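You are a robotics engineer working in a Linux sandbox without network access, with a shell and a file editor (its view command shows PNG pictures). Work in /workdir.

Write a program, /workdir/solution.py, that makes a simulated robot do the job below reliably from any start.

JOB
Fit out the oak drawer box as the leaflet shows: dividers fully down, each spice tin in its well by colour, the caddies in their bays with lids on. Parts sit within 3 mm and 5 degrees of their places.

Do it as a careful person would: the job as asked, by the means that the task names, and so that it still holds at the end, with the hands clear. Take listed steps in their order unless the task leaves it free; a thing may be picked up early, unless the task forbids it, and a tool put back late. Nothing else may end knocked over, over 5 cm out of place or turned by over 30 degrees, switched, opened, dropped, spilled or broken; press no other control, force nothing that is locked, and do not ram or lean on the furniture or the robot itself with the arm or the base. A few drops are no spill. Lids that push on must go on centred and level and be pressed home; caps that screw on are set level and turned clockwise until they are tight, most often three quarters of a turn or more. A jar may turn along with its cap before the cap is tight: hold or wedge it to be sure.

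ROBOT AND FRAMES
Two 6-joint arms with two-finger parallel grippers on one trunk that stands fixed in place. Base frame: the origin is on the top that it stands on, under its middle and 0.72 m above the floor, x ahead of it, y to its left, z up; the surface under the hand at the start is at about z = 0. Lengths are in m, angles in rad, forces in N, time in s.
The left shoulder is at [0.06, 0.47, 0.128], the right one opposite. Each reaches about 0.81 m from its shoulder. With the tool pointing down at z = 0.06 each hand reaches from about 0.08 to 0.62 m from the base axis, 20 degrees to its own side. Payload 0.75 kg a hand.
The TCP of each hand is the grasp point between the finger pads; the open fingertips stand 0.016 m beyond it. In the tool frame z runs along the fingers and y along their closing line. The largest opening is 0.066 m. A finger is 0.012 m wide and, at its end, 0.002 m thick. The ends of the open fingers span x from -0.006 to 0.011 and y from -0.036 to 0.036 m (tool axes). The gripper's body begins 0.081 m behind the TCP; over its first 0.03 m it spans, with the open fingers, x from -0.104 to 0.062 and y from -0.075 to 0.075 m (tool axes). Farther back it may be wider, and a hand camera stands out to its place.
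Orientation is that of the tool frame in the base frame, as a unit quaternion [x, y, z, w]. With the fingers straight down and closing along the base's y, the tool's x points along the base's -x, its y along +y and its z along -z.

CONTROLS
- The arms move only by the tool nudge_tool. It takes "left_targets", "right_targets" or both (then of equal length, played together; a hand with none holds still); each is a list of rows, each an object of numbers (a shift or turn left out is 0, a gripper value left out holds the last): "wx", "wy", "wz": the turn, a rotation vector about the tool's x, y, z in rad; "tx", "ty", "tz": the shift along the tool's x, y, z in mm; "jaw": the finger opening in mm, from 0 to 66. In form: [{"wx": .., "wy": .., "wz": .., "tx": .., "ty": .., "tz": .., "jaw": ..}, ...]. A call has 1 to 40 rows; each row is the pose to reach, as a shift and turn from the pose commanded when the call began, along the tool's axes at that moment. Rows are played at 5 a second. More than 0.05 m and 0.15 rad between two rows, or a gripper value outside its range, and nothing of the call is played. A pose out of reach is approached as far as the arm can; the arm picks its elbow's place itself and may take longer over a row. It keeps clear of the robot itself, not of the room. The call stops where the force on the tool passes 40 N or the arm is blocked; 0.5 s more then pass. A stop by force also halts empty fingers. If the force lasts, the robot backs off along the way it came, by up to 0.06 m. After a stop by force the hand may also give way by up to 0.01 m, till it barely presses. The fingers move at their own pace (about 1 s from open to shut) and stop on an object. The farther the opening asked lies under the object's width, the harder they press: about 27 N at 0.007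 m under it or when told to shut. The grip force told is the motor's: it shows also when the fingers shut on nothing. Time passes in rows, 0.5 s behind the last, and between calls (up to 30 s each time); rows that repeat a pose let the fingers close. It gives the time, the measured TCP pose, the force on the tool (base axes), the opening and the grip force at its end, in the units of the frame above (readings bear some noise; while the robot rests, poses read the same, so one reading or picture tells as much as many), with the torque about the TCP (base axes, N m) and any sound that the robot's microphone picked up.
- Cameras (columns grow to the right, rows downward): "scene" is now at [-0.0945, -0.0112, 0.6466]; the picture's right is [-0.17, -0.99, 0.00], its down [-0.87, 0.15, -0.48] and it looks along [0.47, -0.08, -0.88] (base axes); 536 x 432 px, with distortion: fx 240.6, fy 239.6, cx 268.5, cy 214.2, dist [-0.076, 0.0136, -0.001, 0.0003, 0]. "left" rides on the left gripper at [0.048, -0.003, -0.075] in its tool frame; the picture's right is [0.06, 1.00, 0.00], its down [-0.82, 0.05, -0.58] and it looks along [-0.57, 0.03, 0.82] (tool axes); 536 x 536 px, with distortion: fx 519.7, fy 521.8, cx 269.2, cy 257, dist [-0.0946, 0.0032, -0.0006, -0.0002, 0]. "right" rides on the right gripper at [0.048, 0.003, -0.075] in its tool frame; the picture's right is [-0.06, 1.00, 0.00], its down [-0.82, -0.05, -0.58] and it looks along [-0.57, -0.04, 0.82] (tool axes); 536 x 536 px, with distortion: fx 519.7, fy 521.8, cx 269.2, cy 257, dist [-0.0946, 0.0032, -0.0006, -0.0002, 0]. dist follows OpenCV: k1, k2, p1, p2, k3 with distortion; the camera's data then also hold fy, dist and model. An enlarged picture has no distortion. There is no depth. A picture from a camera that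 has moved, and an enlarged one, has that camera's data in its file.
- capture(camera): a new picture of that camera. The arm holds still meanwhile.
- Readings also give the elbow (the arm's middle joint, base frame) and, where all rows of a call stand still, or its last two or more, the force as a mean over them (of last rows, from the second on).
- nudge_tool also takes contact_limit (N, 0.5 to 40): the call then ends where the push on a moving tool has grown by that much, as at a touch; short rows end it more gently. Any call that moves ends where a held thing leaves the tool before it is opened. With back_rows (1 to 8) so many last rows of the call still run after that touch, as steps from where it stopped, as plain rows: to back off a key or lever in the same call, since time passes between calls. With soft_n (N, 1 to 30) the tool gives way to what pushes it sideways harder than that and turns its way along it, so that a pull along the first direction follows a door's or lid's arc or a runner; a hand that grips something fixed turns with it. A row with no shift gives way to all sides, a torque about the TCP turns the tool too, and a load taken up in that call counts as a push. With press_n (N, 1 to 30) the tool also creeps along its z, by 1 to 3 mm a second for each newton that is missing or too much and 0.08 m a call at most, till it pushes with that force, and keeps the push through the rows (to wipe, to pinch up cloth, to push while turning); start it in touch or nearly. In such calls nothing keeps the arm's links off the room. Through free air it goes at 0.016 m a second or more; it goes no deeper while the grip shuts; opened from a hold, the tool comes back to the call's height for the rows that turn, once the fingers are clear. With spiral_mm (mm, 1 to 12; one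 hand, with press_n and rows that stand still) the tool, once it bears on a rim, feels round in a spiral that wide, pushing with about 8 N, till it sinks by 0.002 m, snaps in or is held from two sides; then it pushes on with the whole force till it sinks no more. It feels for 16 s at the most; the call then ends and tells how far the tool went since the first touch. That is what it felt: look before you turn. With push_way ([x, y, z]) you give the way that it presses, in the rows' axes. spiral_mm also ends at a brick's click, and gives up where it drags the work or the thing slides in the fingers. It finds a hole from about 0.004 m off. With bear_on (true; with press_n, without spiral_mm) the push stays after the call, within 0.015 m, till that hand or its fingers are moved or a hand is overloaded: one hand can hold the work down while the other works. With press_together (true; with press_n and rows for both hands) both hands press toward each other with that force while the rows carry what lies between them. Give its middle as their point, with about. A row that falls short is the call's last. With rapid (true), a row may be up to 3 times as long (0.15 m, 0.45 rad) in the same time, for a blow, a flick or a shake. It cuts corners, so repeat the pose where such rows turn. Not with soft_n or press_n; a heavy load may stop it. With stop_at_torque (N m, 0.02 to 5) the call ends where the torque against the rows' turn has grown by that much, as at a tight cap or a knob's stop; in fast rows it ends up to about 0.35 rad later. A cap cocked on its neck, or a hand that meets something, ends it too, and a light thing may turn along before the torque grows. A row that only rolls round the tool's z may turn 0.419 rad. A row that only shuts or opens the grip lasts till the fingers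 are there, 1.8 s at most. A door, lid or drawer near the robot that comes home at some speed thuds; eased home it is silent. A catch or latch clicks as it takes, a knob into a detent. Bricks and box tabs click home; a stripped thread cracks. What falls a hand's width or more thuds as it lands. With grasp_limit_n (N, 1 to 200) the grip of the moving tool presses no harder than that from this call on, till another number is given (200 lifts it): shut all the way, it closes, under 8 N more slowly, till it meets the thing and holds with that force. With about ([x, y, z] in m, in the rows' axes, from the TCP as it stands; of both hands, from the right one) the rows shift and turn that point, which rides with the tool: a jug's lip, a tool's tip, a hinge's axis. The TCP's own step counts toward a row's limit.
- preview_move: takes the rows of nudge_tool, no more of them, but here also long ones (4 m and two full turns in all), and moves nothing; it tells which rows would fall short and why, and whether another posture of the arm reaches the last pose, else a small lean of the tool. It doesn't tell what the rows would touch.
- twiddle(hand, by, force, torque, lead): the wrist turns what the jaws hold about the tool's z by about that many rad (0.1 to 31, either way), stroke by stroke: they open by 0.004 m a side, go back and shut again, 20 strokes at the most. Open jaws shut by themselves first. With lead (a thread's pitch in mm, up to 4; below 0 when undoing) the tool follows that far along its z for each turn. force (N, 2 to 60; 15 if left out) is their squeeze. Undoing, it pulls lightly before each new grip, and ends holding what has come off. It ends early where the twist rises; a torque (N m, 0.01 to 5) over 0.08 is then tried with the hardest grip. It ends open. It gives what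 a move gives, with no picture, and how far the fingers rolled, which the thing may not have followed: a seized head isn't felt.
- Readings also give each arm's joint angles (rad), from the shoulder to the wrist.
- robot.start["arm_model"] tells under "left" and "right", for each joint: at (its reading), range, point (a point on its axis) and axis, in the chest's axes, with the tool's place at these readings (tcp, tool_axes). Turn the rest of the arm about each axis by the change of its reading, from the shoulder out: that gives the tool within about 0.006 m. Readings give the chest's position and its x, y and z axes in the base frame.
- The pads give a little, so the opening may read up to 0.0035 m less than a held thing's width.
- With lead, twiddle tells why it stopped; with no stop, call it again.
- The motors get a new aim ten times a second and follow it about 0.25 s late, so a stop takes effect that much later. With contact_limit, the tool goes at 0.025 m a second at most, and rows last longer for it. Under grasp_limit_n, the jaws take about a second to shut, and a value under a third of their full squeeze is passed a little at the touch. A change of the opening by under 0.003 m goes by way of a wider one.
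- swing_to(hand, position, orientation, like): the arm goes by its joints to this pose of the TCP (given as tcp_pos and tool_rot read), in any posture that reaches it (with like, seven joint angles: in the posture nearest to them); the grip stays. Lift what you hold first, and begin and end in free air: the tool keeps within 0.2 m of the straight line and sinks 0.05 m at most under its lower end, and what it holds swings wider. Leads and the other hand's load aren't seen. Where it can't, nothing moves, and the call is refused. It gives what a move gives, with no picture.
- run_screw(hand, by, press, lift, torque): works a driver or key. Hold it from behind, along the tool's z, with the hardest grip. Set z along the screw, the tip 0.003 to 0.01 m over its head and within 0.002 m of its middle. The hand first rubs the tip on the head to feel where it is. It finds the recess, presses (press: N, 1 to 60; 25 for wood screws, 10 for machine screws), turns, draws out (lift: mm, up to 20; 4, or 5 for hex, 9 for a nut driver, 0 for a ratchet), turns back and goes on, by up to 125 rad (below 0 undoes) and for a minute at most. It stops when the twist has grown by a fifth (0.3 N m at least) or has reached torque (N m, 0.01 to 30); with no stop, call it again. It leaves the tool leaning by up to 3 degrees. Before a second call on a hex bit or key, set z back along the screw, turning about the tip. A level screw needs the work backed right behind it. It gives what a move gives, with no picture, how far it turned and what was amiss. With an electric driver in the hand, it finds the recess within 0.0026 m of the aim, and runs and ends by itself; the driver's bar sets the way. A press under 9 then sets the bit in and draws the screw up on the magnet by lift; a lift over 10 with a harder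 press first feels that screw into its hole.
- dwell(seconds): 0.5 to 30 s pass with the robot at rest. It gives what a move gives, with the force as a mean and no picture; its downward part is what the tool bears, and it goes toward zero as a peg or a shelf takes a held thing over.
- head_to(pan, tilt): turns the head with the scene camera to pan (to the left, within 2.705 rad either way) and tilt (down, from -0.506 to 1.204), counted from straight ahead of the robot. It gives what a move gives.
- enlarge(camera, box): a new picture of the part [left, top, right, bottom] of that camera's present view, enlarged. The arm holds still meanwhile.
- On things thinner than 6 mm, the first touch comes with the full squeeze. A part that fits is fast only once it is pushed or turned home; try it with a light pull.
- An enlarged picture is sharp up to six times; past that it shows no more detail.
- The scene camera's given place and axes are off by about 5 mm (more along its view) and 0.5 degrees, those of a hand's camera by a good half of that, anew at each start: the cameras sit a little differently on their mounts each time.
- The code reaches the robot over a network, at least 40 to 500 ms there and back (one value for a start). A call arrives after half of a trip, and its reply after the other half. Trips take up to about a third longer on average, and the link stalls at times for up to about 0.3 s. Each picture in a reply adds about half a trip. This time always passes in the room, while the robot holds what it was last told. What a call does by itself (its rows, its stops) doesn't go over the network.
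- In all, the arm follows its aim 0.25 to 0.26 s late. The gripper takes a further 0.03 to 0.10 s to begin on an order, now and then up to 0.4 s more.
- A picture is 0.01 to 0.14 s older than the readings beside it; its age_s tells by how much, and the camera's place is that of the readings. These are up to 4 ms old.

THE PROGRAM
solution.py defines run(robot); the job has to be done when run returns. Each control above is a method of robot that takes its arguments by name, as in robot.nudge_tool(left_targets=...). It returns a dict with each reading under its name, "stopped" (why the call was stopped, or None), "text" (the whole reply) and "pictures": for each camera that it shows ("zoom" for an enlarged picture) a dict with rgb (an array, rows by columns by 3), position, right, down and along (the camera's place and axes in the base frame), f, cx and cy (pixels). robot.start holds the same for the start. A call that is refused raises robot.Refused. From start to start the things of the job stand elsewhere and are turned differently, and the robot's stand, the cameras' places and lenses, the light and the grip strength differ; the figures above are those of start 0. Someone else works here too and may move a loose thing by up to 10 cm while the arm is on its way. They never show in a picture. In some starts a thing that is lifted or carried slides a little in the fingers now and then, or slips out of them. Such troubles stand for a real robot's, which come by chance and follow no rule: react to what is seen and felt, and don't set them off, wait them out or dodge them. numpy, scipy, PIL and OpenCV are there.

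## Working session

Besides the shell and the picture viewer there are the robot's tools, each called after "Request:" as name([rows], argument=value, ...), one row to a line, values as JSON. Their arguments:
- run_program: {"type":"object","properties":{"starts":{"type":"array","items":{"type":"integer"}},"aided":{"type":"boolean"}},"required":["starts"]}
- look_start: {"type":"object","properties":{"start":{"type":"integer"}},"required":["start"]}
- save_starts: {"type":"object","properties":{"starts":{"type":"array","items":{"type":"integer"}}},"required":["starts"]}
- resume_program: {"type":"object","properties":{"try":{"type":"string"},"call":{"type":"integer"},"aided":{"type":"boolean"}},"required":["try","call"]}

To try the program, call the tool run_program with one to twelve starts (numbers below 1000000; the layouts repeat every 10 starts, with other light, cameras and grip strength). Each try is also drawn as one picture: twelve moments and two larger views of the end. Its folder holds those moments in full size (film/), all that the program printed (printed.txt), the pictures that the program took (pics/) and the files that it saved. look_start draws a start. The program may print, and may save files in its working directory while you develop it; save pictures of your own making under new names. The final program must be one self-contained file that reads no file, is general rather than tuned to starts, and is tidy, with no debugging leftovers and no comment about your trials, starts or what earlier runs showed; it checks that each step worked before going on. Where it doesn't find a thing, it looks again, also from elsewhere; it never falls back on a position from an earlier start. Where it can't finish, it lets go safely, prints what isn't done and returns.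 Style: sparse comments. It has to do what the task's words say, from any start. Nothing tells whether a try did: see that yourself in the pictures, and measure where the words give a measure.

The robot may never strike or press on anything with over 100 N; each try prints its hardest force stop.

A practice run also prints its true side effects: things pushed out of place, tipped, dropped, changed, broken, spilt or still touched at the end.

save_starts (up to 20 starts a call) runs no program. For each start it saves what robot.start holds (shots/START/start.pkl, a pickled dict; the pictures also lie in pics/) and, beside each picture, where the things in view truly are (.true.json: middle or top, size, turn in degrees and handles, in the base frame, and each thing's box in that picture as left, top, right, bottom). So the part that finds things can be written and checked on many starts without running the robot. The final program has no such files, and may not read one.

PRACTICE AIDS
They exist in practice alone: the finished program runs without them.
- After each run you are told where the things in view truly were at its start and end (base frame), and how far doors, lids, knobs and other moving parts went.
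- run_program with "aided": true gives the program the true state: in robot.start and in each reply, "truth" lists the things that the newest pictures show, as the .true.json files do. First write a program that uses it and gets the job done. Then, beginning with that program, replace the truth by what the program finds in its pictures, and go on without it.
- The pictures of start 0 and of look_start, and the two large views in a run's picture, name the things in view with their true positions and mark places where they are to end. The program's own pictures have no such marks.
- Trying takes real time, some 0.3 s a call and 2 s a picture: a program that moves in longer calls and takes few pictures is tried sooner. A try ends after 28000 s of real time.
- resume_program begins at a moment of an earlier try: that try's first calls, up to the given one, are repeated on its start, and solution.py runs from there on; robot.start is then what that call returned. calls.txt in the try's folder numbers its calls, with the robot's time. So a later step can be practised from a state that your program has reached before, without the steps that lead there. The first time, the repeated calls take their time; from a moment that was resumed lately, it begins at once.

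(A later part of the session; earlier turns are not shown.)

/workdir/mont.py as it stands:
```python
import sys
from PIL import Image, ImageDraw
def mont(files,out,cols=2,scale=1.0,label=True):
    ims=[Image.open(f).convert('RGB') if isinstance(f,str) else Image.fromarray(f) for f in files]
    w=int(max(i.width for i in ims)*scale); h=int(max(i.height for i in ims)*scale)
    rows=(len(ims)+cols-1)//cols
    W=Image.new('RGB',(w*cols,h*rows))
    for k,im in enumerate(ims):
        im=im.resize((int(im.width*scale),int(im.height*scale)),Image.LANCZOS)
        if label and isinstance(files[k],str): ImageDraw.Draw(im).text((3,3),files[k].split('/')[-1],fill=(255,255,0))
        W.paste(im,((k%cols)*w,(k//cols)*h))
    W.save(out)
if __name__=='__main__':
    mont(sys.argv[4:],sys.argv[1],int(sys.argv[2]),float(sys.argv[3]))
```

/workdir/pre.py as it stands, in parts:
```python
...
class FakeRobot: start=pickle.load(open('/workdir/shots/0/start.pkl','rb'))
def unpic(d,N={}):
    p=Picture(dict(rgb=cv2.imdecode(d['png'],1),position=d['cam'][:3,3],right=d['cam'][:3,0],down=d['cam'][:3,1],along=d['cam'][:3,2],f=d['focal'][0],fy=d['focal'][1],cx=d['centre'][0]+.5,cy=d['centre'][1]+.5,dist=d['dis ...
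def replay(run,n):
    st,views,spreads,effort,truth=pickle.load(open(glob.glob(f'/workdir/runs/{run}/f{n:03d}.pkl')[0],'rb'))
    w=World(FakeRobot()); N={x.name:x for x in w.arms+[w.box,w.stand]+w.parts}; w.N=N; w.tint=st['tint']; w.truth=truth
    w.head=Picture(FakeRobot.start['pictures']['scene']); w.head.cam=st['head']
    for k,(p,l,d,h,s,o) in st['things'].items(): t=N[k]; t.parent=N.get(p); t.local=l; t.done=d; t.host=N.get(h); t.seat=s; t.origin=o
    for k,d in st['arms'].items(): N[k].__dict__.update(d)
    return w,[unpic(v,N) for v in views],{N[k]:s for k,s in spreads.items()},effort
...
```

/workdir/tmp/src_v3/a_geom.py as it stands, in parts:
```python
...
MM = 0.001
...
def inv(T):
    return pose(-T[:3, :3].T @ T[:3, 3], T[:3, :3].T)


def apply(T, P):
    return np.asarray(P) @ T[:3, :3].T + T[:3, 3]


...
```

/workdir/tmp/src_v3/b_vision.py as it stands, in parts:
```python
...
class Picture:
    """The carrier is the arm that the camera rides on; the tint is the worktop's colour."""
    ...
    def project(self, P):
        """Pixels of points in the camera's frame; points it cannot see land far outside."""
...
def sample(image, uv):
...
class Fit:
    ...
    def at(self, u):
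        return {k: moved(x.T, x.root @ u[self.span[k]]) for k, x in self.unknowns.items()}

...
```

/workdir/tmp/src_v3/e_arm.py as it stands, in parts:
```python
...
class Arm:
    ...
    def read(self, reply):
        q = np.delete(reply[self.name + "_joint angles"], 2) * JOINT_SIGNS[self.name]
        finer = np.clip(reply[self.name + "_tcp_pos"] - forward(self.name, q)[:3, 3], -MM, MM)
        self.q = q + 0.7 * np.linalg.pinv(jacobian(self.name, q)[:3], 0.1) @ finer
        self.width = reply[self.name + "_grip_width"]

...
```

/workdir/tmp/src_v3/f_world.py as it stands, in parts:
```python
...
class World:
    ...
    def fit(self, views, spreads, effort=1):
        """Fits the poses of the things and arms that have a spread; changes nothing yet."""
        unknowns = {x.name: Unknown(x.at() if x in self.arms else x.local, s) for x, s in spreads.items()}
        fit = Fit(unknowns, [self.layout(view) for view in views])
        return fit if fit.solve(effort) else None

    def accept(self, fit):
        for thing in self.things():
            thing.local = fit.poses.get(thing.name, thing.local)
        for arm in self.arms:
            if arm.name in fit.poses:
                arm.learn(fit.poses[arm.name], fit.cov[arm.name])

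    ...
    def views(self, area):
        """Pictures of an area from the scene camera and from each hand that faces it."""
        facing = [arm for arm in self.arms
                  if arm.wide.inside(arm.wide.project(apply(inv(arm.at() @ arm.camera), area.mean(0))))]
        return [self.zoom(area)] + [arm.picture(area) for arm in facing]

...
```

Request:
run_program(starts=[60,62,63,64,65,66,68,69], aided=true)

```text
start 60: the program ran to its end; ended at 225 s after 139 calls; force stops 0; side effects: none; picture: runs/021_start60/film.png
truly, at the start (base frame, m): oak drawer box middle [0.354, -0.122, 0.039], turned -89.0 degrees; dark grooved divider middle [0.355, 0.095, 0.026], turned -90.0 degrees; twin slot divider middle [0.355, 0.135, 0.026], turned 0.0 degrees; cross divider middle [0.355, 0.215, 0.026], turned -90.0 degrees; cross divider middle [0.355, 0.175, 0.026], turned -90.0 degrees; dark spice rack middle [0.357, -0.325, 0.011], turned -93.0 degrees; red paprika tin middle [0.45, -0.404, 0.03], turned 2.0 degrees; yellow turmeric tin middle [0.333, -0.6, 0.03], turned -66.0 degrees; green oregano tin middle [0.296, -0.406, 0.03], turned -74.0 degrees; white salt tin middle [0.341, -0.494, 0.03], turned -102.0 degrees; black pepper tin middle [0.17, -0.37, 0.03], turned 48.0 degrees; oak caddy middle [0.242, 0.369, 0.027], turned -13.0 degrees; caddy lid middle [0.444, -0.494, 0.013], turned -30.0 degrees; oak caddy middle [0.566, 0.234, 0.027], turned 29.0 degrees; caddy lid middle [0.464, -0.672, 0.013], turned -179.0 degrees; oak caddy middle [0.537, 0.418, 0.027], turned 115.0 degrees
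truly, at the end (base frame, m): oak drawer box middle [0.354, -0.122, 0.039], turned -89.0 degrees; dark grooved divider middle [0.355, 0.095, 0.026], turned -90.0 degrees; twin slot divider middle [0.355, 0.135, 0.026], turned 0.0 degrees; cross divider middle [0.355, 0.215, 0.026], turned -90.0 degrees; cross divider middle [0.355, 0.175, 0.026], turned -90.0 degrees; dark spice rack middle [0.357, -0.325, 0.011], turned -93.0 degrees; red paprika tin middle [0.45, -0.404, 0.03], turned 2.0 degrees; yellow turmeric tin middle [0.301, -0.581, 0.03], turned -60.0 degrees; green oregano tin middle [0.296, -0.406, 0.03], turned -74.0 degrees; white salt tin middle [0.304, -0.495, 0.03], turned -101.0 degrees; black pepper tin middle [0.196, -0.347, 0.03], turned 48.0 degrees; oak caddy middle [0.325, 0.352, 0.028], turned 171.0 degrees; caddy lid middle [0.445, -0.482, 0.013], turned -40.0 degrees; oak caddy middle [0.565, 0.234, 0.027], turned 29.0 degrees; caddy lid middle [0.464, -0.672, 0.013], turned -179.0 degrees; oak caddy middle [0.537, 0.418, 0.027], turned 115.0 degrees
The drawer box is fitted out.
real 237 robot 225 pics 66 calls 139

start 62: the program ran to its end; ended at 260 s after 166 calls; force stops 0; side effects: none; picture: runs/021_start62/film.png
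truly, at the start (base frame, m): oak drawer box middle [0.306, -0.014, 0.039], turned -87.0 degrees; dark grooved divider middle [0.355, 0.195, 0.026], turned -90.0 degrees; twin slot divider middle [0.355, 0.235, 0.026], turned 0.0 degrees; cross divider middle [0.355, 0.315, 0.026], turned -90.0 degrees; cross divider middle [0.355, 0.275, 0.026], turned -90.0 degrees; dark spice rack middle [0.323, -0.23, 0.011], turned -86.0 degrees; red paprika tin middle [0.457, -0.334, 0.03], turned -89.0 degrees; yellow turmeric tin middle [0.201, -0.401, 0.03], turned -61.0 degrees; green oregano tin middle [0.323, -0.321, 0.03], turned 0.0 degrees; white salt tin middle [0.313, -0.425, 0.03], turned -40.0 degrees; black pepper tin middle [0.141, -0.246, 0.03], turned 84.0 degrees; oak caddy middle [0.361, 0.409, 0.027], turned -59.0 degrees; caddy lid middle [0.424, -0.44, 0.013], turned -94.0 degrees; oak caddy middle [0.573, 0.256, 0.027], turned 166.0 degrees; caddy lid middle [0.35, -0.563, 0.013], turned -54.0 degrees; oak caddy middle [0.468, 0.433, 0.027], turned -167.0 degrees
truly, at the end (base frame, m): oak drawer box middle [0.306, -0.014, 0.039], turned -87.0 degrees; dark grooved divider middle [0.356, 0.195, 0.026], turned -90.0 degrees; twin slot divider middle [0.357, 0.242, 0.038], turned 0.0 degrees; cross divider middle [0.355, 0.315, 0.026], turned -90.0 degrees; cross divider middle [0.355, 0.275, 0.026], turned -90.0 degrees; dark spice rack middle [0.323, -0.23, 0.011], turned -86.0 degrees; red paprika tin middle [0.426, -0.355, 0.03], turned -65.0 degrees; yellow turmeric tin middle [0.201, -0.401, 0.03], turned -61.0 degrees; green oregano tin middle [0.292, -0.343, 0.03], turned -10.0 degrees; white salt tin middle [0.279, -0.435, 0.03], turned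 -44.0 degrees; black pepper tin middle [0.141, -0.246, 0.03], turned 84.0 degrees; oak caddy middle [0.361, 0.409, 0.027], turned -59.0 degrees; caddy lid middle [0.424, -0.44, 0.013], turned -94.0 degrees; oak caddy middle [0.576, 0.261, 0.027], turned 168.0 degrees; caddy lid middle [0.359, -0.564, 0.013], turned -52.0 degrees; oak caddy middle [0.502, 0.442, 0.027], turned -173.0 degrees
The drawer box is fitted out.
real 283 robot 259 pics 84 calls 166

start 63: the program ran to its end; ended at 239 s after 144 calls; force stops 0; side effects: none; picture: runs/021_start63/film.png
truly, at the start (base frame, m): oak drawer box middle [0.342, -0.033, 0.039], turned -92.0 degrees; dark grooved divider middle [0.355, 0.195, 0.026], turned -90.0 degrees; twin slot divider middle [0.355, 0.235, 0.026], turned 0.0 degrees; cross divider middle [0.355, 0.315, 0.026], turned -90.0 degrees; cross divider middle [0.355, 0.275, 0.026], turned -90.0 degrees; dark spice rack middle [0.342, -0.234, 0.011], turned -90.0 degrees; red paprika tin middle [0.477, -0.386, 0.03], turned -110.0 degrees; yellow turmeric tin middle [0.228, -0.407, 0.03], turned 117.0 degrees; green oregano tin middle [0.407, -0.343, 0.03], turned 69.0 degrees; white salt tin middle [0.385, -0.441, 0.03], turned 127.0 degrees; black pepper tin middle [0.309, -0.345, 0.03], turned -121.0 degrees; oak caddy middle [0.349, 0.39, 0.027], turned 136.0 degrees; caddy lid middle [0.466, -0.478, 0.013], turned 168.0 degrees; oak caddy middle [0.235, 0.512, 0.027], turned 178.0 degrees; caddy lid middle [0.484, -0.584, 0.013], turned 87.0 degrees; oak caddy middle [0.393, 0.529, 0.027], turned -166.0 degrees
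truly, at the end (base frame, m): oak drawer box middle [0.342, -0.033, 0.039], turned -92.0 degrees; dark grooved divider middle [0.352, 0.135, 0.006], turned -91.0 degrees; twin slot divider middle [0.354, 0.223, 0.022], turned -2.0 degrees; cross divider middle [0.355, 0.314, 0.026], turned -90.0 degrees; cross divider middle [0.355, 0.275, 0.026], turned -90.0 degrees; dark spice rack middle [0.342, -0.234, 0.011], turned -90.0 degrees; red paprika tin middle [0.477, -0.386, 0.03], turned -110.0 degrees; yellow turmeric tin middle [0.228, -0.407, 0.03], turned 117.0 degrees; green oregano tin middle [0.407, -0.343, 0.03], turned 69.0 degrees; white salt tin middle [0.368, -0.372, 0.03], turned 126.0 degrees; black pepper tin middle [0.341, -0.329, 0.03], turned -112.0 degrees; oak caddy middle [0.381, 0.37, 0.027], turned 132.0 degrees; caddy lid middle [0.466, -0.478, 0.013], turned 168.0 degrees; oak caddy middle [0.323, 0.572, 0.028], turned -32.0 degrees; caddy lid middle [0.479, -0.571, 0.013], turned 69.0 degrees; oak caddy middle [0.393, 0.529, 0.027], turned -166.0 degrees
The drawer box is fitted out.
real 248 robot 238 pics 70 calls 144

start 64: the program ran to its end; ended at 273 s after 171 calls; force stops 0; side effects: none; picture: runs/021_start64/film.png
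truly, at the start (base frame, m): oak drawer box middle [0.314, -0.133, 0.039], turned -1.0 degrees; dark grooved divider middle [0.355, 0.095, 0.026], turned -90.0 degrees; twin slot divider middle [0.355, 0.135, 0.026], turned 0.0 degrees; cross divider middle [0.355, 0.215, 0.026], turned -90.0 degrees; cross divider middle [0.355, 0.175, 0.026], turned -90.0 degrees; dark spice rack middle [0.355, -0.335, 0.011], turned -90.0 degrees; red paprika tin middle [0.394, -0.416, 0.03], turned -173.0 degrees; yellow turmeric tin middle [0.117, -0.355, 0.03], turned -90.0 degrees; green oregano tin middle [0.228, -0.444, 0.03], turned 81.0 degrees; white salt tin middle [0.302, -0.556, 0.03], turned 68.0 degrees; black pepper tin middle [0.187, -0.376, 0.03], turned -43.0 degrees; oak caddy middle [0.56, 0.291, 0.027], turned -136.0 degrees; caddy lid middle [0.448, -0.486, 0.013], turned -86.0 degrees; oak caddy middle [0.406, 0.321, 0.027], turned 55.0 degrees; caddy lid middle [0.438, -0.621, 0.013], turned -91.0 degrees; oak caddy middle [0.203, 0.381, 0.027], turned 146.0 degrees
truly, at the end (base frame, m): oak drawer box middle [0.314, -0.133, 0.039], turned -1.0 degrees; dark grooved divider middle [0.354, 0.042, 0.006], turned 94.0 degrees; twin slot divider middle [0.354, 0.142, 0.038], turned 0.0 degrees; cross divider middle [0.355, 0.213, 0.026], turned -90.0 degrees; cross divider middle [0.355, 0.175, 0.026], turned -90.0 degrees; dark spice rack middle [0.355, -0.335, 0.011], turned -90.0 degrees; red paprika tin middle [0.429, -0.408, 0.03], turned -180.0 degrees; yellow turmeric tin middle [0.117, -0.355, 0.03], turned -90.0 degrees; green oregano tin middle [0.195, -0.451, 0.03], turned 78.0 degrees; white salt tin middle [0.341, -0.565, 0.03], turned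 60.0 degrees; black pepper tin middle [0.187, -0.376, 0.03], turned -43.0 degrees; oak caddy middle [0.559, 0.291, 0.027], turned -136.0 degrees; caddy lid middle [0.451, -0.471, 0.013], turned -82.0 degrees; oak caddy middle [0.392, 0.29, 0.027], turned 70.0 degrees; caddy lid middle [0.438, -0.621, 0.013], turned -91.0 degrees; oak caddy middle [0.203, 0.381, 0.027], turned 146.0 degrees
The drawer box is fitted out.
real 292 robot 272 pics 84 calls 171

start 65: the program ran to its end; ended at 286 s after 171 calls; force stops 0; side effects: none; picture: runs/021_start65/film.png
truly, at the start (base frame, m): oak drawer box middle [0.302, -0.105, 0.039], turned -170.0 degrees; dark grooved divider middle [0.355, 0.095, 0.026], turned -90.0 degrees; twin slot divider middle [0.355, 0.135, 0.026], turned 0.0 degrees; cross divider middle [0.355, 0.215, 0.026], turned -90.0 degrees; cross divider middle [0.355, 0.175, 0.026], turned -90.0 degrees; dark spice rack middle [0.35, -0.344, 0.011], turned -93.0 degrees; red paprika tin middle [0.468, -0.417, 0.03], turned -93.0 degrees; yellow turmeric tin middle [0.266, -0.548, 0.03], turned 158.0 degrees; green oregano tin middle [0.374, -0.424, 0.03], turned -86.0 degrees; white salt tin middle [0.301, -0.459, 0.03], turned 88.0 degrees; black pepper tin middle [0.102, -0.349, 0.03], turned 144.0 degrees; oak caddy middle [0.53, 0.43, 0.027], turned 40.0 degrees; caddy lid middle [0.424, -0.513, 0.013], turned -82.0 degrees; oak caddy middle [0.491, 0.308, 0.027], turned -68.0 degrees; caddy lid middle [0.458, -0.629, 0.013], turned 165.0 degrees; oak caddy middle [0.219, 0.342, 0.027], turned 70.0 degrees
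truly, at the end (base frame, m): oak drawer box middle [0.302, -0.105, 0.039], turned -170.0 degrees; dark grooved divider middle [0.354, 0.095, 0.026], turned -90.0 degrees; twin slot divider middle [0.355, 0.162, 0.036], turned 0.0 degrees; cross divider middle [0.355, 0.215, 0.026], turned -90.0 degrees; cross divider middle [0.355, 0.177, 0.026], turned -90.0 degrees; dark spice rack middle [0.35, -0.344, 0.011], turned -93.0 degrees; red paprika tin middle [0.468, -0.417, 0.03], turned -93.0 degrees; yellow turmeric tin middle [0.303, -0.559, 0.03], turned 151.0 degrees; green oregano tin middle [0.374, -0.424, 0.03], turned -86.0 degrees; white salt tin middle [0.339, -0.464, 0.03], turned 84.0 degrees; black pepper tin middle [0.082, -0.298, 0.02], turned -161.0 degrees; oak caddy middle [0.565, 0.454, 0.028], turned -131.0 degrees; caddy lid middle [0.424, -0.513, 0.013], turned -82.0 degrees; oak caddy middle [0.491, 0.308, 0.027], turned -68.0 degrees; caddy lid middle [0.453, -0.646, 0.013], turned 164.0 degrees; oak caddy middle [0.207, 0.325, 0.027], turned 65.0 degrees
The drawer box is fitted out.
real 293 robot 283 pics 89 calls 171

start 66: the program ran to its end; ended at 276 s after 173 calls; force stops 0; side effects: none; picture: runs/021_start66/film.png
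truly, at the start (base frame, m): oak drawer box middle [0.265, -0.12, 0.039], turned -90.0 degrees; dark grooved divider middle [0.255, 0.095, 0.026], turned -90.0 degrees; twin slot divider middle [0.255, 0.135, 0.026], turned 0.0 degrees; cross divider middle [0.255, 0.215, 0.026], turned -90.0 degrees; cross divider middle [0.255, 0.175, 0.026], turned -90.0 degrees; dark spice rack middle [0.18, -0.324, 0.011], turned -94.0 degrees; red paprika tin middle [0.368, -0.344, 0.03], turned -88.0 degrees; yellow turmeric tin middle [0.191, -0.516, 0.03], turned 123.0 degrees; green oregano tin middle [0.21, -0.42, 0.03], turned 9.0 degrees; white salt tin middle [0.273, -0.557, 0.03], turned 149.0 degrees; black pepper tin middle [0.018, -0.315, 0.03], turned 109.0 degrees; oak caddy middle [0.059, 0.246, 0.027], turned -118.0 degrees; caddy lid middle [0.305, -0.436, 0.013], turned -59.0 degrees; oak caddy middle [0.44, 0.315, 0.027], turned -66.0 degrees; caddy lid middle [0.37, -0.608, 0.013], turned -158.0 degrees; oak caddy middle [0.27, 0.29, 0.027], turned 119.0 degrees
truly, at the end (base frame, m): oak drawer box middle [0.265, -0.12, 0.039], turned -90.0 degrees; dark grooved divider middle [0.258, 0.096, 0.026], turned -90.0 degrees; twin slot divider middle [0.254, 0.131, 0.022], turned 4.0 degrees; cross divider middle [0.255, 0.216, 0.026], turned -90.0 degrees; cross divider middle [0.255, 0.175, 0.026], turned -90.0 degrees; dark spice rack middle [0.18, -0.324, 0.011], turned -94.0 degrees; red paprika tin middle [0.337, -0.361, 0.03], turned -94.0 degrees; yellow turmeric tin middle [0.191, -0.516, 0.03], turned 123.0 degrees; green oregano tin middle [0.184, -0.43, 0.03], turned 4.0 degrees; white salt tin middle [0.308, -0.565, 0.03], turned 157.0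 degrees; black pepper tin middle [0.018, -0.315, 0.03], turned 109.0 degrees; oak caddy middle [0.059, 0.246, 0.027], turned -118.0 degrees; caddy lid middle [0.305, -0.436, 0.013], turned -59.0 degrees; oak caddy middle [0.45, 0.294, 0.027], turned -67.0 degrees; caddy lid middle [0.38, -0.617, 0.013], turned -169.0 degrees; oak caddy middle [0.215, 0.283, 0.027], turned 87.0 degrees
The drawer box is fitted out.
real 311 robot 276 pics 91 calls 173

start 68: the program ran to its end; ended at 265 s after 175 calls; force stops 0; side effects: none; picture: runs/021_start68/film.png
truly, at the start (base frame, m): oak drawer box middle [0.349, -0.123, 0.039], turned 174.0 degrees; dark grooved divider middle [0.355, 0.095, 0.026], turned -90.0 degrees; twin slot divider middle [0.355, 0.135, 0.026], turned 0.0 degrees; cross divider middle [0.355, 0.215, 0.026], turned -90.0 degrees; cross divider middle [0.355, 0.175, 0.026], turned -90.0 degrees; dark spice rack middle [0.347, -0.35, 0.011], turned -89.0 degrees; red paprika tin middle [0.443, -0.423, 0.03], turned -104.0 degrees; yellow turmeric tin middle [0.162, -0.36, 0.03], turned -43.0 degrees; green oregano tin middle [0.368, -0.456, 0.03], turned -85.0 degrees; white salt tin middle [0.326, -0.566, 0.03], turned 139.0 degrees; black pepper tin middle [0.249, -0.481, 0.03], turned 9.0 degrees; oak caddy middle [0.085, 0.297, 0.027], turned 6.0 degrees; caddy lid middle [0.423, -0.549, 0.013], turned 158.0 degrees; oak caddy middle [0.598, 0.25, 0.027], turned 44.0 degrees; caddy lid middle [0.452, -0.672, 0.013], turned 155.0 degrees; oak caddy middle [0.455, 0.314, 0.027], turned 5.0 degrees
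truly, at the end (base frame, m): oak drawer box middle [0.349, -0.123, 0.039], turned 174.0 degrees; dark grooved divider middle [0.357, 0.11, 0.022], turned -89.0 degrees; twin slot divider middle [0.354, 0.135, 0.026], turned 0.0 degrees; cross divider middle [0.355, 0.214, 0.026], turned -90.0 degrees; cross divider middle [0.355, 0.175, 0.026], turned -90.0 degrees; dark spice rack middle [0.347, -0.35, 0.011], turned -89.0 degrees; red paprika tin middle [0.479, -0.424, 0.03], turned -97.0 degrees; yellow turmeric tin middle [0.162, -0.36, 0.03], turned -43.0 degrees; green oregano tin middle [0.368, -0.456, 0.03], turned -85.0 degrees; white salt tin middle [0.359, -0.586, 0.03], turned 138.0 degrees; black pepper tin middle [0.286, -0.473, 0.03], turned 25.0 degrees; oak caddy middle [0.085, 0.297, 0.027], turned 6.0 degrees; caddy lid middle [0.431, -0.552, 0.013], turned 158.0 degrees; oak caddy middle [0.635, 0.21, 0.027], turned 41.0 degrees; caddy lid middle [0.452, -0.672, 0.013], turned 155.0 degrees; oak caddy middle [0.465, 0.276, 0.036], turned 5.0 degrees
The drawer box is fitted out.
real 301 robot 264 pics 90 calls 175

start 69: the program ran to its end; ended at 277 s after 178 calls; force stops 0; side effects: none; picture: runs/021_start69/film.png
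truly, at the start (base frame, m): oak drawer box middle [0.282, -0.008, 0.039], turned -77.0 degrees; dark grooved divider middle [0.355, 0.195, 0.026], turned -90.0 degrees; twin slot divider middle [0.355, 0.235, 0.026], turned 0.0 degrees; cross divider middle [0.355, 0.315, 0.026], turned -90.0 degrees; cross divider middle [0.355, 0.275, 0.026], turned -90.0 degrees; dark spice rack middle [0.231, -0.243, 0.011], turned -87.0 degrees; red paprika tin middle [0.427, -0.317, 0.03], turned 14.0 degrees; yellow turmeric tin middle [0.221, -0.328, 0.03], turned 180.0 degrees; green oregano tin middle [0.359, -0.364, 0.03], turned -95.0 degrees; white salt tin middle [0.259, -0.402, 0.03], turned -87.0 degrees; black pepper tin middle [0.281, -0.329, 0.03], turned -92.0 degrees; oak caddy middle [0.479, 0.551, 0.027], turned 1.0 degrees; caddy lid middle [0.466, -0.419, 0.013], turned -89.0 degrees; oak caddy middle [0.558, -0.025, 0.027], turned -46.0 degrees; caddy lid middle [0.343, -0.547, 0.013], turned -137.0 degrees; oak caddy middle [0.251, 0.523, 0.027], turned 177.0 degrees
truly, at the end (base frame, m): oak drawer box middle [0.282, -0.008, 0.039], turned -77.0 degrees; dark grooved divider middle [0.358, 0.193, 0.033], turned -89.0 degrees; twin slot divider middle [0.356, 0.241, 0.038], turned 1.0 degrees; cross divider middle [0.355, 0.315, 0.026], turned -90.0 degrees; cross divider middle [0.355, 0.275, 0.026], turned -90.0 degrees; dark spice rack middle [0.231, -0.243, 0.011], turned -87.0 degrees; red paprika tin middle [0.398, -0.336, 0.03], turned 25.0 degrees; yellow turmeric tin middle [0.221, -0.328, 0.03], turned 180.0 degrees; green oregano tin middle [0.359, -0.364, 0.03], turned -95.0 degrees; white salt tin middle [0.294, -0.391, 0.03],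 turned -80.0 degrees; black pepper tin middle [0.312, -0.31, 0.03], turned -96.0 degrees; oak caddy middle [0.506, 0.554, 0.027], turned -3.0 degrees; caddy lid middle [0.466, -0.419, 0.013], turned -89.0 degrees; oak caddy middle [0.531, 0.001, 0.028], turned -19.0 degrees; caddy lid middle [0.347, -0.558, 0.013], turned -141.0 degrees; oak caddy middle [0.251, 0.523, 0.027], turned 177.0 degrees
The drawer box is fitted out.
real 297 robot 276 pics 93 calls 178
```

```bash
cd /workdir; for r in runs/021*; do echo $r; grep DROP $r/log.txt | cut -c11-120 | tr -d "'"; done
```

```text
runs/021_start60
failed dark divider stopped in row 9 (left hand): the held thing left the tool
1 caddy 1 (242 369 0) ((325 352 28), (0 56), 171.0)
failed caddy 2 out of the left arms reach
2 black tin (172 -369 -0) ((196 -347 30), (0 60), 48.0)
3 yellow tin (335 -597 -0) ((301 -581 30), (0 60), -60.0)
4 white tin (344 -492 0) ((304 -495 30), (0 60), -101.0)
5 lid 1 (447 -492 -0) ((445 -482 13), (0 26), -40.0)
runs/021_start62
1 dark divider (363 199 6) ((356 195 26), (6 46), -90.0)
2 twin divider (363 239 6) ((357 242 38), (18 58), 0.0)
3 caddy 1 (475 438 -0) ((502 442 27), (0 54), -173.0)
failed caddy 2 stopped in row 8 (left hand): the held thing left the tool
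4 red tin (465 -330 -0) ((426 -355 30), (0 60), -65.0)
5 white tin (321 -421 0) ((279 -435 30), (0 60), -44.0)
6 green tin (331 -316 -0) ((292 -343 30), (0 60), -10.0)
7 lid 1 (360 -560 -0) ((359 -564 13), (0 26), -52.0)
runs/021_start63
1 dark divider (363 187 6) ((352 135 6), (2 10), -91.0)
2 twin divider (363 227 6) ((354 223 22), (18 26), -2.0)
failed caddy 1 stopped in row 13 (left hand): the held thing left the tool
3 caddy 2 (358 383 -0) ((381 370 27), (0 54), 132.0)
failed green tin it is not where it was
4 black tin (313 -352 -0) ((341 -329 30), (0 60), -112.0)
failed white tin it is not where it was
5 lid 1 (489 -592 -0) ((479 -571 13), (0 26), 69.0)
runs/021_start64
1 dark divider (359 96 6) ((354 42 6), (2 10), 94.0)
2 twin divider (359 136 6) ((354 142 38), (18 58), 0.0)
3 caddy 1 (409 321 0) ((392 290 27), (0 54), 70.0)
failed caddy 2 out of the left arms reach
4 white tin (302 -555 0) ((341 -565 30), (0 60), 60.0)
5 red tin (395 -415 -0) ((429 -408 30), (0 60), -180.0)
6 green tin (228 -442 -0) ((195 -451 30), (0 60), 78.0)
7 lid 1 (450 -487 -0) ((451 -471 13), (0 26), -82.0)
runs/021_start65
1 dark divider (352 90 6) ((354 95 26), (6 46), -90.0)
2 twin divider (352 130 6) []
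3 caddy 1 (215 336 -0) ((207 325 27), (0 54), 65.0)
4 caddy 2 (526 425 -0) ((565 454 28), (0 56), -131.0)
5 white tin (298 -464 0) ((339 -464 30), (0 60), 84.0)
6 yellow tin (265 -554 0) ((303 -559 30), (0 60), 151.0)
7 black tin (100 -355 -0) ((82 -298 20), (-8 48), -161.0)
8 lid 1 (457 -634 -0) ((453 -646 13), (0 26), 164.0)
runs/021_start66
1 dark divider (251 103 6) ((258 94 26), (6 46), -90.0)
2 twin divider (251 143 6) ((254 131 22), (18 26), 4.0)
3 caddy 1 (435 325 -0) ((450 294 27), (0 54), -67.0)
4 caddy 2 (265 299 -0) ((215 283 27), (0 54), 87.0)
5 red tin (365 -335 -0) ((337 -361 30), (0 60), -94.0)
6 white tin (271 -548 -0) ((308 -565 30), (0 60), 157.0)
7 green tin (207 -412 -0) ((184 -430 30), (0 60), 4.0)
8 lid 1 (370 -600 -0) ((380 -617 13), (0 26), -169.0)
runs/021_start68
1 dark divider (361 97 6) ((358 103 22), (18 26), -44.0)
2 twin divider (361 137 6) ((354 135 26), (6 46), 0.0)
3 caddy 1 (602 253 -0) ((635 210 27), (0 54), 41.0)
4 caddy 2 (459 316 -0) ((465 276 36), (0 73), 5.0)
5 red tin (449 -420 -0) ((479 -424 30), (0 60), -97.0)
6 black tin (255 -479 -0) ((286 -473 30), (0 60), 25.0)
7 white tin (333 -564 0) ((359 -586 30), (0 60), 138.0)
8 lid 1 (431 -548 -0) ((431 -552 13), (0 26), 158.0)
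runs/021_start69
1 dark divider (350 201 6) ((358 193 33), (5 61), -89.0)
2 twin divider (350 242 6) ((356 241 38), (18 58), 1.0)
3 caddy 1 (553 -18 0) ((531 1 28), (0 56), -19.0)
4 caddy 2 (474 558 0) ((506 554 27), (0 54), -3.0)
5 white tin (254 -395 0) ((294 -389 30), (0 60), -80.0)
6 red tin (421 -310 -0) ((398 -336 30), (0 60), 25.0)
7 black tin (276 -323 -0) ((312 -310 30), (0 60), -96.0)
8 lid 1 (338 -541 -0) ((347 -558 13), (0 26), -141.0)
```

```bash
cd /workdir; cat >> pre.py <<'E'
def load_drop(run,k):
    d=pickle.load(open(f'/workdir/runs/{run}/d{k}.pkl','rb')); st=d['state']
    w=World(FakeRobot()); N={x.name:x for x in w.arms+[w.box,w.stand]+w.parts}; w.N=N; w.tint=st['tint']
    w.head=Picture(FakeRobot.start['pictures']['scene']); w.head.cam=st['head']; w.head_fix=d['fix']
    for k,(p,l,dn,h,s,o) in st['things'].items(): t=N[k]; t.parent=N.get(p); t.local=l; t.done=dn; t.host=N.get(h); t.seat=s; t.origin=o
    for k,x in st['arms'].items(): N[k].__dict__.update(x)
    for k in('maps','views','close'): d[k]=[unpic(v,N) for v in d[k]]
    return w,N[d['name']],d
E
python - <<'E'
exec(open('pre.py').read())
from mont import mont
ims=[]
for s,k in ((63,1),(64,1),(66,2),(68,1),(65,2),(69,1)):
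    w,t,d=load_drop(f'021_start{s}',k); p=(d['close'] or d['views'])[0]; ims.append((255*(p.rgb/255)**.75).astype(np.uint8))
mont(ims,'tmp/a.png',3,.95)
E
```

```text
(no output)
```

View /workdir/tmp/a.png

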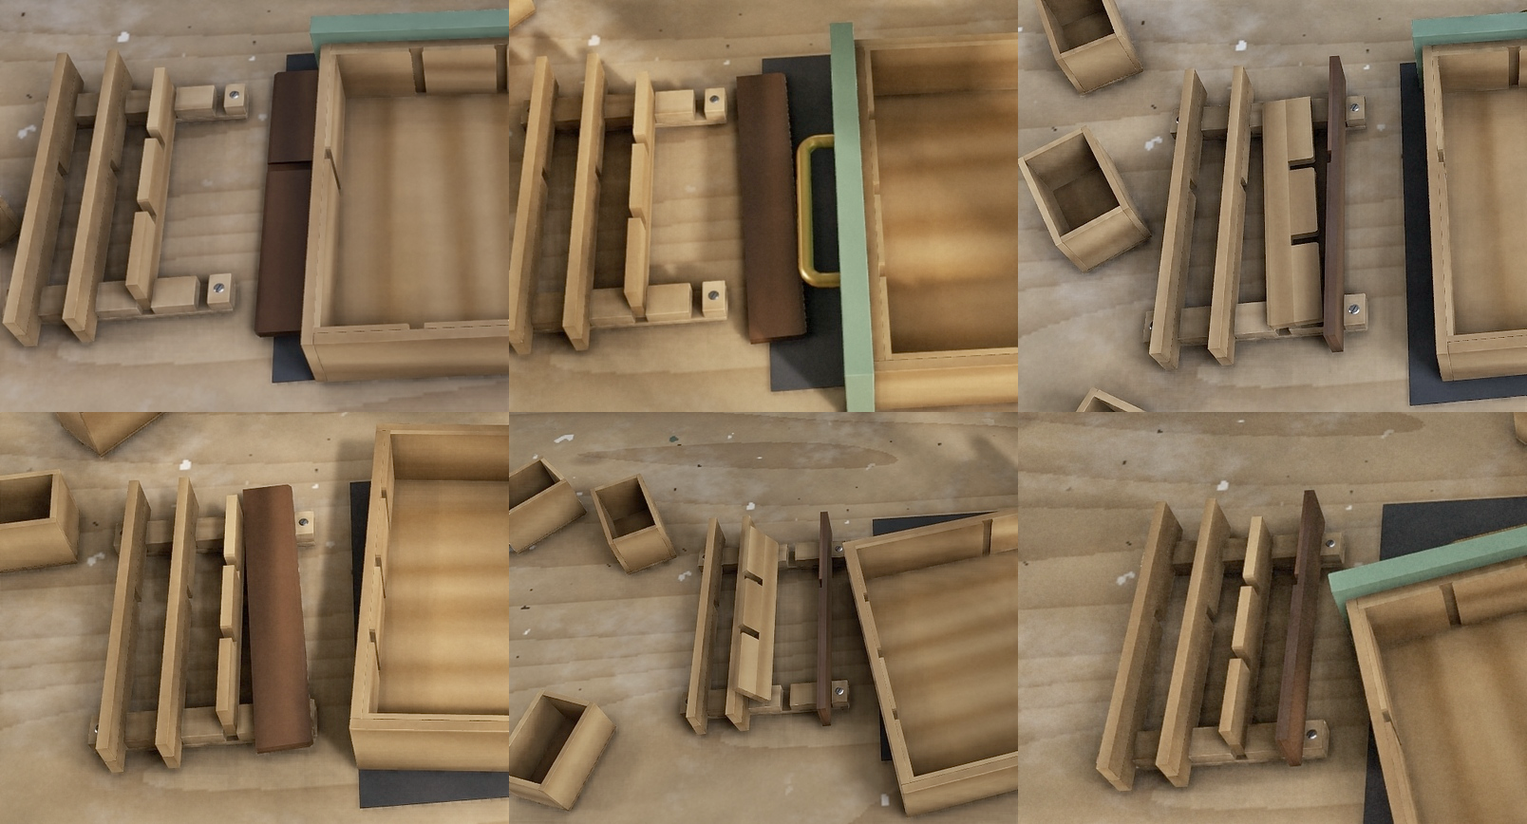

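```bash
cd /workdir; sed -n 1,75p src/a_geom.py | grep -A4 -E "^def (yaw_of|moved|gap|apart|rx)"; grep -E "^Q_|^HAND|^import|^from" src/a_geom.py; cat edit.py; python - <<'E'
exec(open('pre.py').read())
from mont import mont
import re
ims=[]
for run in('020_start50','020_start57'):
  L=open(f'runs/{run}/log.txt').read().split('\n')
  for i,l in enumerate(L):
    if 'PLAN' in l and ' tin ' in l:
        n=int(next(x for x in L[i:] if ' fit ' in x).split()[2]); w,views,sp,e=replay(run,n); f=w.fit(views,sp,e); w.accept(f)
        t=w.N[' '.join(l.split()[2:4])]; a=views[0].carrier; C=inv(a.at()@a.camera)@t.at(); eye=inv(C)[:3,3]; b=math.atan2(eye[1],eye[0])
        th,z=np.meshgrid(b+np.linspace(-1.3,1.3,130),np.arange(62,-2,-.25)*MM)
        im=sample(views[0].rgb,views[0].project(apply(C,np.dstack([.02*np.cos(th),.02*np.sin(th),z])))).copy()
        for k in range(0,61,10): im[(62-k)*4,:12]=(0,255,255)
        ims.append(im)
mont(ims,'tmp/a.png',10,1.1)
E
```

```text
def rx(a):
    return turn(0, a)


def ry(a):
--
def moved(T, d):
    """T shifted by d[:3] and turned about its own origin by d[3:], both in its parent's axes."""
    return pose(T[:3, 3] + d[:3], rot(d[3:]) @ T[:3, :3])


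def gap(A, B):
    """The d for which moved(B, d) is A."""
    return np.r_[A[:3, 3] - B[:3, 3], rotvec(A[:3, :3] @ B[:3, :3].T)]
import copy
import math
from collections import namedtuple
import cv2
import numpy as np
from scipy.spatial import ConvexHull
Q_LOW = np.array([-3.05, -1.81, 0.30, -3.05, 0.0, -3.05])
Q_HIGH = np.array([3.05, 1.22, 3.10, 3.05, 2.19, 3.05])
def sub(path,*pairs):
    s=open(path).read()
    for a,b in pairs:
        assert s.count(a)==1,(path,s.count(a),a)
        s=s.replace(a,b)
    open(path,'w').write(s)
def cut(path,a,b,new):
    s=open(path).read(); assert s.count(a)==1,(path,s.count(a),a); i=s.index(a); j=s.index(b,i+len(a)) if b else len(s)
    open(path,'w').write(s[:i]+new+s[j:])
```

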